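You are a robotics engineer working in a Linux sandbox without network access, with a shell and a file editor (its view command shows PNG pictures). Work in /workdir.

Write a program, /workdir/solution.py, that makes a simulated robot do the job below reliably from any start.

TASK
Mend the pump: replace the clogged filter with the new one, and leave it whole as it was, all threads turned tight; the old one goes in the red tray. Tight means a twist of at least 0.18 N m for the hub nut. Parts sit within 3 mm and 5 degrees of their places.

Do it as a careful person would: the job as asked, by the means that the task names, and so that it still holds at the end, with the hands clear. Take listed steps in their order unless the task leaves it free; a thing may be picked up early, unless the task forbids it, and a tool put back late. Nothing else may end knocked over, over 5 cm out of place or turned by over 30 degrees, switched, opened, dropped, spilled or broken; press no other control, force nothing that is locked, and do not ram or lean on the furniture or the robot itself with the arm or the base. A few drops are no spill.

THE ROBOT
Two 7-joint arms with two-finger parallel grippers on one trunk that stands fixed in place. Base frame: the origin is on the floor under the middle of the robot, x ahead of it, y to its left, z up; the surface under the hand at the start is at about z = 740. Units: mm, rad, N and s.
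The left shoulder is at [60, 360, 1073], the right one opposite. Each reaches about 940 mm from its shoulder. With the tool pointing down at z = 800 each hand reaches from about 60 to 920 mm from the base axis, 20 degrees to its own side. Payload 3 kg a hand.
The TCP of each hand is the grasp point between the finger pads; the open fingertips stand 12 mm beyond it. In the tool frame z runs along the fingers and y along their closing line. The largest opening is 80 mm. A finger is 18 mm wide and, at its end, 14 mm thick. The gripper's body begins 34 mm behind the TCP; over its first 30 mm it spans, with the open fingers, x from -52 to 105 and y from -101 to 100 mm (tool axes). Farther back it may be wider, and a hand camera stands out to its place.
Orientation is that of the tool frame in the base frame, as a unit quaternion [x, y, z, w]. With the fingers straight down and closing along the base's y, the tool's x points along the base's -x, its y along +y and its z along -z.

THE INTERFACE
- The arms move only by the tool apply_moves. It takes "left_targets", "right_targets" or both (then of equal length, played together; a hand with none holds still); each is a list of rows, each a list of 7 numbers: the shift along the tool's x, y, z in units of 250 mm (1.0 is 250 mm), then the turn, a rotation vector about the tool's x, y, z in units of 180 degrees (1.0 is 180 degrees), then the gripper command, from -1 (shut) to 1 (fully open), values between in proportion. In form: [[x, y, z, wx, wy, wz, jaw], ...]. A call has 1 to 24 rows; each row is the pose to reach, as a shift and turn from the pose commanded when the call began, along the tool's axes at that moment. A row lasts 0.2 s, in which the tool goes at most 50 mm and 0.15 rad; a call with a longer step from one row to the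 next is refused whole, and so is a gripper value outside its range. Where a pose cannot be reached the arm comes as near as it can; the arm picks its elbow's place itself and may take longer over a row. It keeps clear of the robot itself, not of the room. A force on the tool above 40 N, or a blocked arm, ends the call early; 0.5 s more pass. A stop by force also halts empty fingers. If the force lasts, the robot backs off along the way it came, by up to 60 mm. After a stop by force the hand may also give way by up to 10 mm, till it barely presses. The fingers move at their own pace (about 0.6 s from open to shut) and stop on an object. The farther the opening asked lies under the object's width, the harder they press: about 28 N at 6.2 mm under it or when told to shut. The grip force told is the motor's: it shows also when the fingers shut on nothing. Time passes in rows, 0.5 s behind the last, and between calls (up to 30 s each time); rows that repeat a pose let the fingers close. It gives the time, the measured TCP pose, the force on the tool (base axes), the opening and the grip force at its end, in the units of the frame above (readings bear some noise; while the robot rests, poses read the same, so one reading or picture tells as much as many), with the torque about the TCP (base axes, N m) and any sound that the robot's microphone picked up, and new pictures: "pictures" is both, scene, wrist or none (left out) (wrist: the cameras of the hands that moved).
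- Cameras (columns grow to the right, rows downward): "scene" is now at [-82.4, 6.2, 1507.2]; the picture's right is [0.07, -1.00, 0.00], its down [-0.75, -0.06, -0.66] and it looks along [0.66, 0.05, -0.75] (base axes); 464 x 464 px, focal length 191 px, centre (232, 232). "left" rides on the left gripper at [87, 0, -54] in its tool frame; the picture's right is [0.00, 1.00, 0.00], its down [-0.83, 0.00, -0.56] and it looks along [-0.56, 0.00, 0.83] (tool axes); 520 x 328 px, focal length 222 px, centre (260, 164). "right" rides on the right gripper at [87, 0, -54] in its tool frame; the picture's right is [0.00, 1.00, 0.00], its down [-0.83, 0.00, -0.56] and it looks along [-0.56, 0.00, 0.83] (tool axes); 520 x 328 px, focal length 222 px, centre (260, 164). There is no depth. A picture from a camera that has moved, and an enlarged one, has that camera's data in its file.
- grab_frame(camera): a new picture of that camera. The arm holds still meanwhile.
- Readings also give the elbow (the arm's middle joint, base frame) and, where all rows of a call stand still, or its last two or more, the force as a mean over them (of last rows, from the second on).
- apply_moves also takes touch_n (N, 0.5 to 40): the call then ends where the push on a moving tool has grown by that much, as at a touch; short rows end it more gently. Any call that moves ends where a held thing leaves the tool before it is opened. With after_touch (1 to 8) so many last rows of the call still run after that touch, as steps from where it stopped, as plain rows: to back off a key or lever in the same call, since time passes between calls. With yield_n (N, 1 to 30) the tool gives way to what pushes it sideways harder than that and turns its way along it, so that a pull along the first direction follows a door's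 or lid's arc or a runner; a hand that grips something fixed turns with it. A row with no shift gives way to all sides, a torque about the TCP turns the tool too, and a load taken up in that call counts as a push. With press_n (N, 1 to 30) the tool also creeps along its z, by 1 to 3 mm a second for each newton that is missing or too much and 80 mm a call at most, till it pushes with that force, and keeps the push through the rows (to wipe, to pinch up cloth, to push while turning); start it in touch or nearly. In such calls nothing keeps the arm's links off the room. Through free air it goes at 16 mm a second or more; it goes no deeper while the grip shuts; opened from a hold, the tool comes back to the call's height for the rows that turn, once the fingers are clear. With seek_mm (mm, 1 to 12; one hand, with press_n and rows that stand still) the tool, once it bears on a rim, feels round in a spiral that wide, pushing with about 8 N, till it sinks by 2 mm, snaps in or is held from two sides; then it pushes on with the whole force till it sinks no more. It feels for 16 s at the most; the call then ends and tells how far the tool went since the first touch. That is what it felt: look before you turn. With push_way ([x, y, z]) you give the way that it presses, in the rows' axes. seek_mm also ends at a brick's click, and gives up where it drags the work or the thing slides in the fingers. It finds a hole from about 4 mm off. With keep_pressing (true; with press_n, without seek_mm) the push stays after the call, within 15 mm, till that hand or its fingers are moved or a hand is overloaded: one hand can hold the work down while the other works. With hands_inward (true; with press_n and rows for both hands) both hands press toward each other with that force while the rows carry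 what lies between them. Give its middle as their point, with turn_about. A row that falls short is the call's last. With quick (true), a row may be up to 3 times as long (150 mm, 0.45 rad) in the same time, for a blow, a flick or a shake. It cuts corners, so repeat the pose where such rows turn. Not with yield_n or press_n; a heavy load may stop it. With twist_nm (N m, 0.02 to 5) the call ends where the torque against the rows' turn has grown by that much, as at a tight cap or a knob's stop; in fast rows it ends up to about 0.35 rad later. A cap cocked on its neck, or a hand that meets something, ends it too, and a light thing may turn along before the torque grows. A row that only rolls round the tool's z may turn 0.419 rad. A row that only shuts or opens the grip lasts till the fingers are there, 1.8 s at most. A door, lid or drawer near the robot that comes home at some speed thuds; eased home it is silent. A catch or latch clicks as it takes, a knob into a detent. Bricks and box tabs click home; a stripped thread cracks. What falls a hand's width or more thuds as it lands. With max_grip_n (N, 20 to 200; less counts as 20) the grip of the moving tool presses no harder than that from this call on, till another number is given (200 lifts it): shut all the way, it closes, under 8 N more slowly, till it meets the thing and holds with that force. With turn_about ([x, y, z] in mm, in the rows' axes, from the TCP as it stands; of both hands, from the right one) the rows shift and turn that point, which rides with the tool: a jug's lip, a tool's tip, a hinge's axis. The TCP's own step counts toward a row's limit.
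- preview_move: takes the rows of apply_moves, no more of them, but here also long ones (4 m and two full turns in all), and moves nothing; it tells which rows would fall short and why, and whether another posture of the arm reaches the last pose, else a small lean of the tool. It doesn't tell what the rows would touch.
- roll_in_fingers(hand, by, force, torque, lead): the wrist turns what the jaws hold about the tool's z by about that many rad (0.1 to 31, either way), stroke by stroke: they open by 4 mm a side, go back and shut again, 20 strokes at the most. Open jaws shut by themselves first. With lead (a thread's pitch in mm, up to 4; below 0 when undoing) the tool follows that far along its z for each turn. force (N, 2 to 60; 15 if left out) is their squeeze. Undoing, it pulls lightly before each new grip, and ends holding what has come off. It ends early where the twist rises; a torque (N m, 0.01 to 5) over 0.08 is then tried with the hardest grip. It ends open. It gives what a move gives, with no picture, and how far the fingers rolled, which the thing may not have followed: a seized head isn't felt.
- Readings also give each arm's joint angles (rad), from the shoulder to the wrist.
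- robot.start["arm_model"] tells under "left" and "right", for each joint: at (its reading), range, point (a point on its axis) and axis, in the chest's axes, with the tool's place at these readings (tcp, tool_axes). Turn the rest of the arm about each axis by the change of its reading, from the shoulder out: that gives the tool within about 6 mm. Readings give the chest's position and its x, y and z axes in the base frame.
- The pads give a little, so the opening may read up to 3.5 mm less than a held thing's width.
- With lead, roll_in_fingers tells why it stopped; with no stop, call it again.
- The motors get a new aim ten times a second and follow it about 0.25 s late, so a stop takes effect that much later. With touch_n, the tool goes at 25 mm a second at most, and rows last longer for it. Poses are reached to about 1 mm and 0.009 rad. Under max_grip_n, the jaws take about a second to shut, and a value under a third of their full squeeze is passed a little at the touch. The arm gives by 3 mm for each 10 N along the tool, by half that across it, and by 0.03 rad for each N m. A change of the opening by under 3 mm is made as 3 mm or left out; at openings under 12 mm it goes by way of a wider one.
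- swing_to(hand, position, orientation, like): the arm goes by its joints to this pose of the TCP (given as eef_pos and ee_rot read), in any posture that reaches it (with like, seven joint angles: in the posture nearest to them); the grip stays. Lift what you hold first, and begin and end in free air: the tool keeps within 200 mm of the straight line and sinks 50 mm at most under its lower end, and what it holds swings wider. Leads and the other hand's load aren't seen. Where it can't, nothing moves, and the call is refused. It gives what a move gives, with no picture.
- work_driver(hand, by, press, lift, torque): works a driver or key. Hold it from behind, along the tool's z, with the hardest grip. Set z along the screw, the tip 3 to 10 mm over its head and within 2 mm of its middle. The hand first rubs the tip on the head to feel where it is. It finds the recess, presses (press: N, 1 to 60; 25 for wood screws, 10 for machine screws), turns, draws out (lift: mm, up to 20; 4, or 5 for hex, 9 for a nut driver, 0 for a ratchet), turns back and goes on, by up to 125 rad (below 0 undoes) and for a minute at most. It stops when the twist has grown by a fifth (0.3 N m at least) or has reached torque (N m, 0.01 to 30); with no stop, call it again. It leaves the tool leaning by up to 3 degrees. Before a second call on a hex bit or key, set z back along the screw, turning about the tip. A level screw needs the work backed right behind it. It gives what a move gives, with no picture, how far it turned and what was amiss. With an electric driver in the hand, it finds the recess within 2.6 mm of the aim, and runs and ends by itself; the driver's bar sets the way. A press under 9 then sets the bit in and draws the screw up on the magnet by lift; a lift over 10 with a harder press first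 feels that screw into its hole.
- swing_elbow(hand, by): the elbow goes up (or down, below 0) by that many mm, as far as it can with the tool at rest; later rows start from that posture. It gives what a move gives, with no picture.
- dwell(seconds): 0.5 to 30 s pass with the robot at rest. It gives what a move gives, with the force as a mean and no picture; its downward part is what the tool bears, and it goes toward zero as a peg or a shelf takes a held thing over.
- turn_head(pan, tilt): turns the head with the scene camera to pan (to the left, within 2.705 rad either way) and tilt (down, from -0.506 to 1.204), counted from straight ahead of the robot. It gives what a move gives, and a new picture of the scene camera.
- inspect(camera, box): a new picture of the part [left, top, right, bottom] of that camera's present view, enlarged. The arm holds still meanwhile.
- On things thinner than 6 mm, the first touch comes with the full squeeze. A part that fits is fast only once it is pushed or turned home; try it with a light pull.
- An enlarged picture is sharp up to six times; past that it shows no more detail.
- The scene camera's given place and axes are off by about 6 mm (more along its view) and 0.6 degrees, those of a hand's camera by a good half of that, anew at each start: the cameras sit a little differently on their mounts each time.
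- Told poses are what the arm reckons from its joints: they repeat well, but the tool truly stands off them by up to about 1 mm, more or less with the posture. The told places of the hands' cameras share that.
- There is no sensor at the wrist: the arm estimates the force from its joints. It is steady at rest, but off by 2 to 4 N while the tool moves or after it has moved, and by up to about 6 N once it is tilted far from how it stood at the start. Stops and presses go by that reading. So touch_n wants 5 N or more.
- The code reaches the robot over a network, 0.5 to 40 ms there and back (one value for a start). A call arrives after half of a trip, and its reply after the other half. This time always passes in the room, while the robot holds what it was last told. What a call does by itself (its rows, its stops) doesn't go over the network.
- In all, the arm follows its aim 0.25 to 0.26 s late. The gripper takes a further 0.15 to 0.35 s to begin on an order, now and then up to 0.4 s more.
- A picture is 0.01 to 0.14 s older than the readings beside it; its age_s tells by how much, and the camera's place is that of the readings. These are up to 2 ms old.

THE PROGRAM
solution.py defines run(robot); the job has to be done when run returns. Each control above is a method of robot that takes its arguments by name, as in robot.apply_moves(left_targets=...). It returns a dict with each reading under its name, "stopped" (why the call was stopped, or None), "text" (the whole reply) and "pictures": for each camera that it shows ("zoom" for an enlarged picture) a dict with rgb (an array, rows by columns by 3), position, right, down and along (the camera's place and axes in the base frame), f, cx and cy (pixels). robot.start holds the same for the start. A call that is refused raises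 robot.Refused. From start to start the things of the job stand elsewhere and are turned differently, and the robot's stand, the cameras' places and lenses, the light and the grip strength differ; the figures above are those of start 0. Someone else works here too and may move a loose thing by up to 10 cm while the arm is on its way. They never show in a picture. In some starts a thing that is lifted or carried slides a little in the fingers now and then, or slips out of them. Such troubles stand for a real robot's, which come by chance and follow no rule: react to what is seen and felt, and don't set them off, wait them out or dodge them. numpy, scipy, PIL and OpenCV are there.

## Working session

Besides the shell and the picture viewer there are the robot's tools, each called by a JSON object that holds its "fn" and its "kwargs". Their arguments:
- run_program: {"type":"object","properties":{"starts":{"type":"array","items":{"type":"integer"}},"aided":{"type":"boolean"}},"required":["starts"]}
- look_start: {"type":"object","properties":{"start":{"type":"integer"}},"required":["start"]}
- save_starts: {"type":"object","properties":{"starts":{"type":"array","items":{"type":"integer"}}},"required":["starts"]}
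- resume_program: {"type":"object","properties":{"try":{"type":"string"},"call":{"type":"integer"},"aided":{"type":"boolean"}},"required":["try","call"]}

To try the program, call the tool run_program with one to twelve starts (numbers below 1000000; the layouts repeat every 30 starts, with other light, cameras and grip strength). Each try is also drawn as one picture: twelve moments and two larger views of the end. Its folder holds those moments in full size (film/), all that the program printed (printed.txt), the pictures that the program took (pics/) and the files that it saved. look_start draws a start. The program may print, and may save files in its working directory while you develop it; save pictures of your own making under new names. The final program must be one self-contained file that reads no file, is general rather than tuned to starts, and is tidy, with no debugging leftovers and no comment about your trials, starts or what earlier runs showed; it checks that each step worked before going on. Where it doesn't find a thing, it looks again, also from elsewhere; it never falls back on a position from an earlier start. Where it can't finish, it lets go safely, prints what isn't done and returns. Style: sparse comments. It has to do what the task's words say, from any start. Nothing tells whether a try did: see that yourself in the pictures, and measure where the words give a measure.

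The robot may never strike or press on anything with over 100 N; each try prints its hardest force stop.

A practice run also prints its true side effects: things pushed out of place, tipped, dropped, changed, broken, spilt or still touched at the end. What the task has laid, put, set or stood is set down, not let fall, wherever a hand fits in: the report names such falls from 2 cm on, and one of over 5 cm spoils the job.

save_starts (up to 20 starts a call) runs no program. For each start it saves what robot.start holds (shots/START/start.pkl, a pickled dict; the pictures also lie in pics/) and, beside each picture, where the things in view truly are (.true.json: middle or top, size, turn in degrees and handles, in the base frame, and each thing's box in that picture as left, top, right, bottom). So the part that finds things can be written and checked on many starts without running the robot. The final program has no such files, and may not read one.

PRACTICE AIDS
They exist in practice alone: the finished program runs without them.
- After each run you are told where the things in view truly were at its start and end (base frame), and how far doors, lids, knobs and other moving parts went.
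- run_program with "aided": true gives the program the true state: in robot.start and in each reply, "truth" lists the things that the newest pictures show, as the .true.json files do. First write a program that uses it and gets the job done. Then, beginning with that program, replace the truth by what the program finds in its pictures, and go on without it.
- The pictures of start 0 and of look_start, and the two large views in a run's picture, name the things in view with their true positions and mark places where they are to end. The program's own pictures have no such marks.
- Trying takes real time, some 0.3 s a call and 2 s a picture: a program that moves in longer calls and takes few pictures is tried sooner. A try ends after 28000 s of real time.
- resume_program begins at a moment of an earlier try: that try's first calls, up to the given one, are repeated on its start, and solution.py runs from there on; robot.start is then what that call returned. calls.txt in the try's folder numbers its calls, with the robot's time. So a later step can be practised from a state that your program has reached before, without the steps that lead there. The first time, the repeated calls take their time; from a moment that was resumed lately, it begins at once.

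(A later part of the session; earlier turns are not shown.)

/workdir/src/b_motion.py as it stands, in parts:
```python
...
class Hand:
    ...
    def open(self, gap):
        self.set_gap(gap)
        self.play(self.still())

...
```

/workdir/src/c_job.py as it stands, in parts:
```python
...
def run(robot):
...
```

View /workdir/pics/m.png

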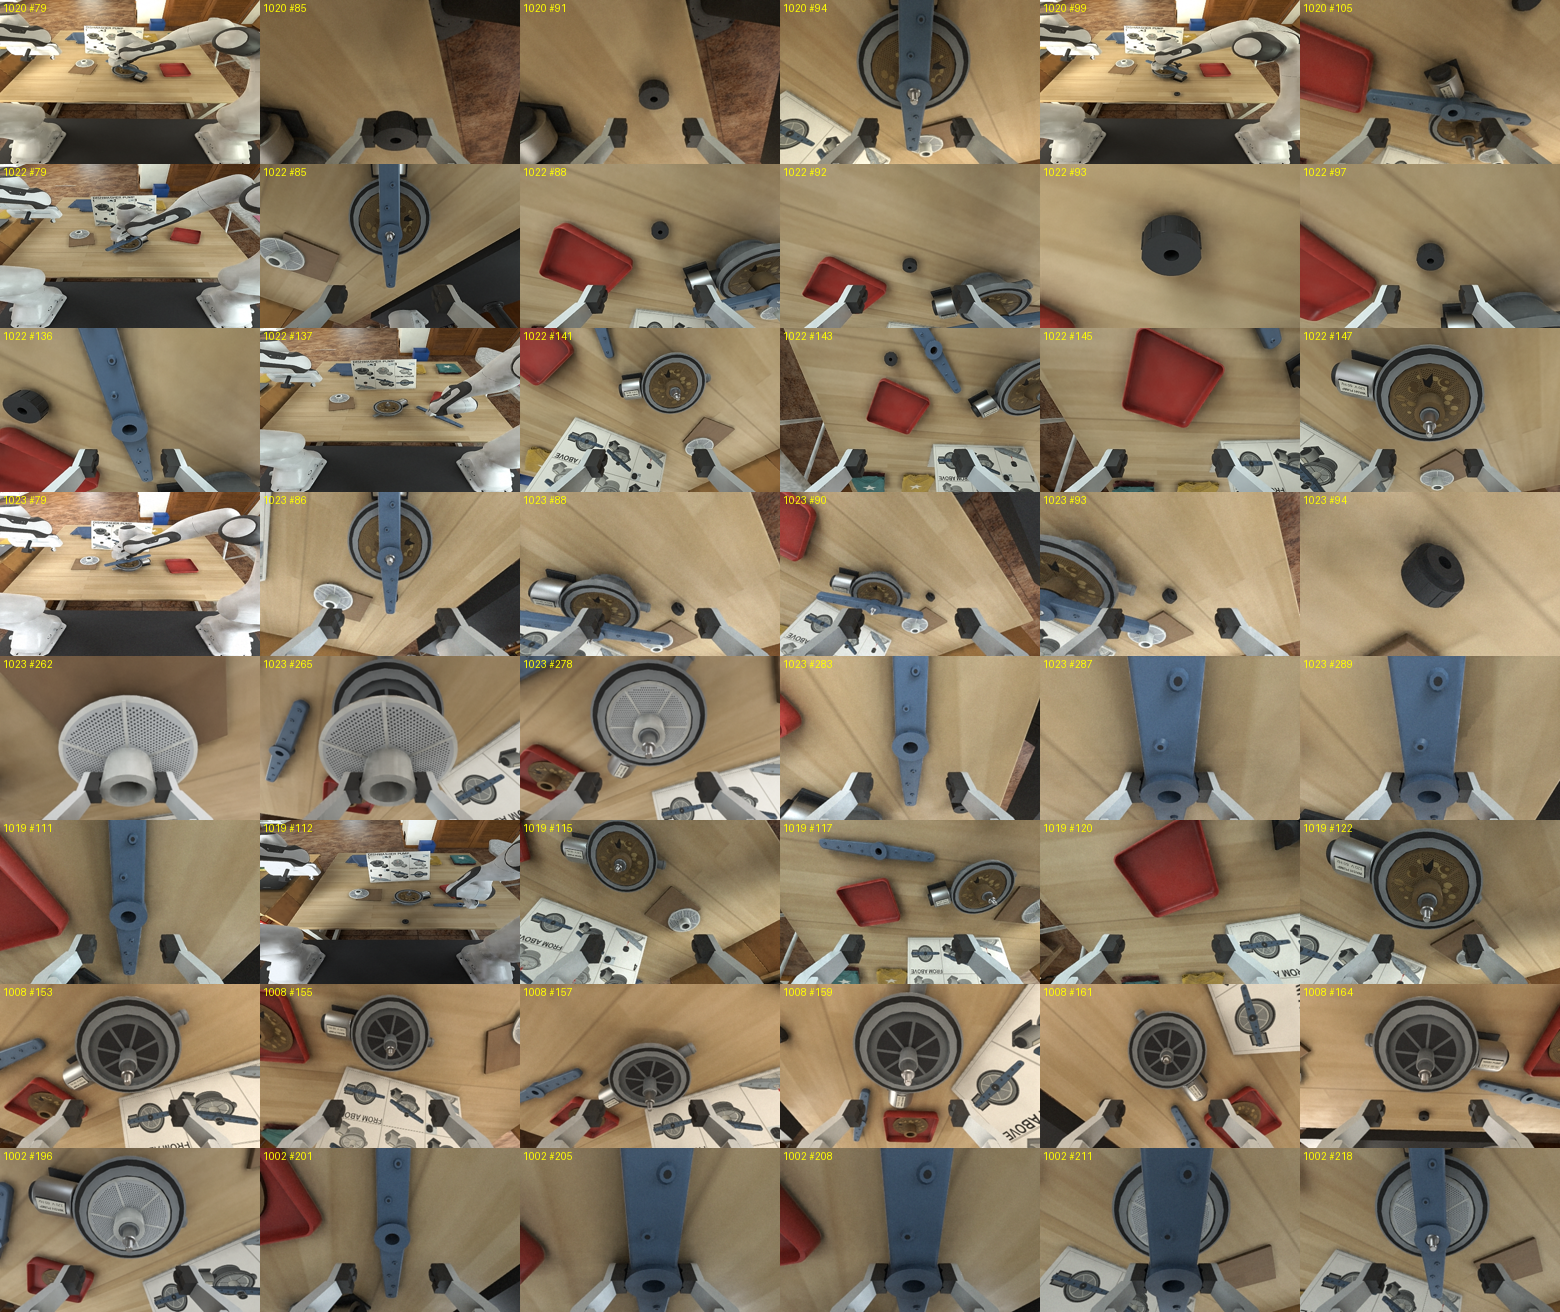

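```bash
cd /workdir; python3 - <<'E'
from PIL import Image,ImageDraw
import os
def pics(run):
    d=f'runs/{run}/pics'; return {int(f[:3]):f'{d}/{f}' for f in sorted(os.listdir(d)) if f.endswith('.png') and f[:3]!='000'}
def row(run,a,n=6):
    P=pics(run); ks=[k for k in sorted(P) if k>=a][:n]; return [(f'{run[-4:]} #{k}',P[k]) for k in ks]
rows=[row('049_start1022',147),row('049_start1023',298),row('049_start1023',319),row('049_start1019',122),row('047_start1008',168),row('047_start1002',218),row('047_start1009',168)]
M=Image.new('RGB',(260*6,164*len(rows))); D=ImageDraw.Draw(M)
for j,r in enumerate(rows):
    for i,(t,f) in enumerate(r):
        M.paste(Image.open(f).convert('RGB').resize((260,164)),(i*260,j*164)); D.text((i*260+3,j*164+2),t,fill=(255,255,0))
M.save('pics/m.png')
E
```

```text
(no output)
```

View /workdir/pics/m.png

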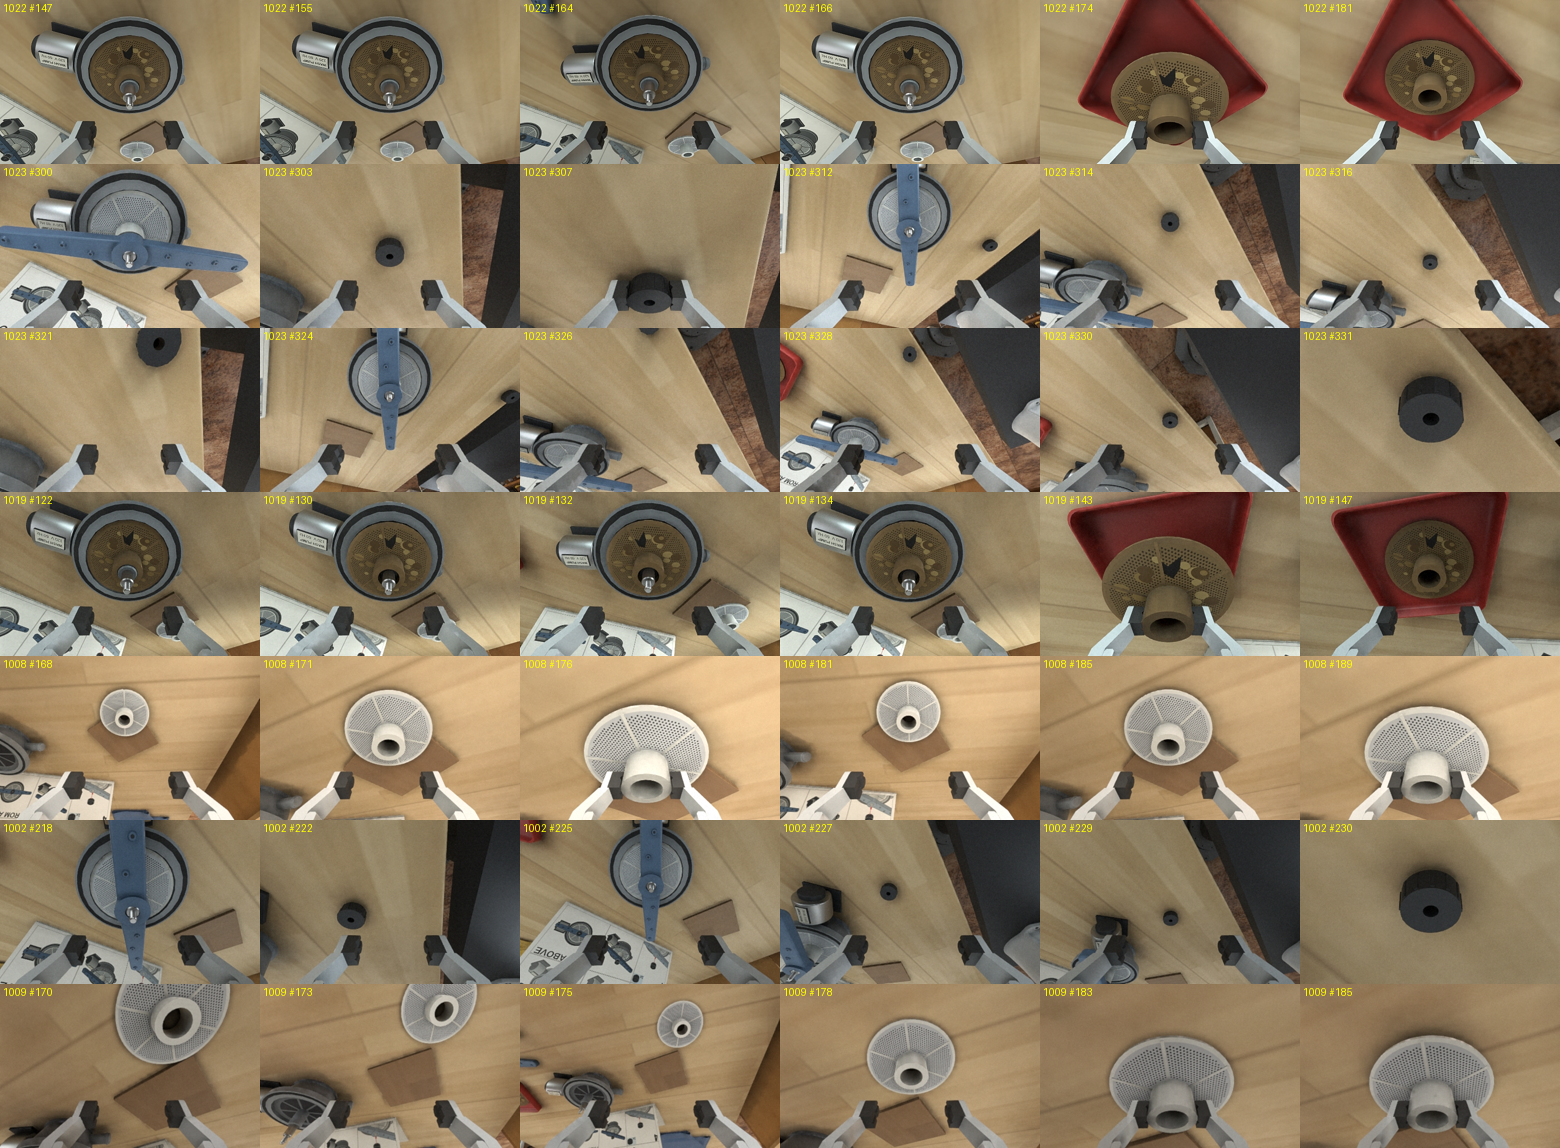

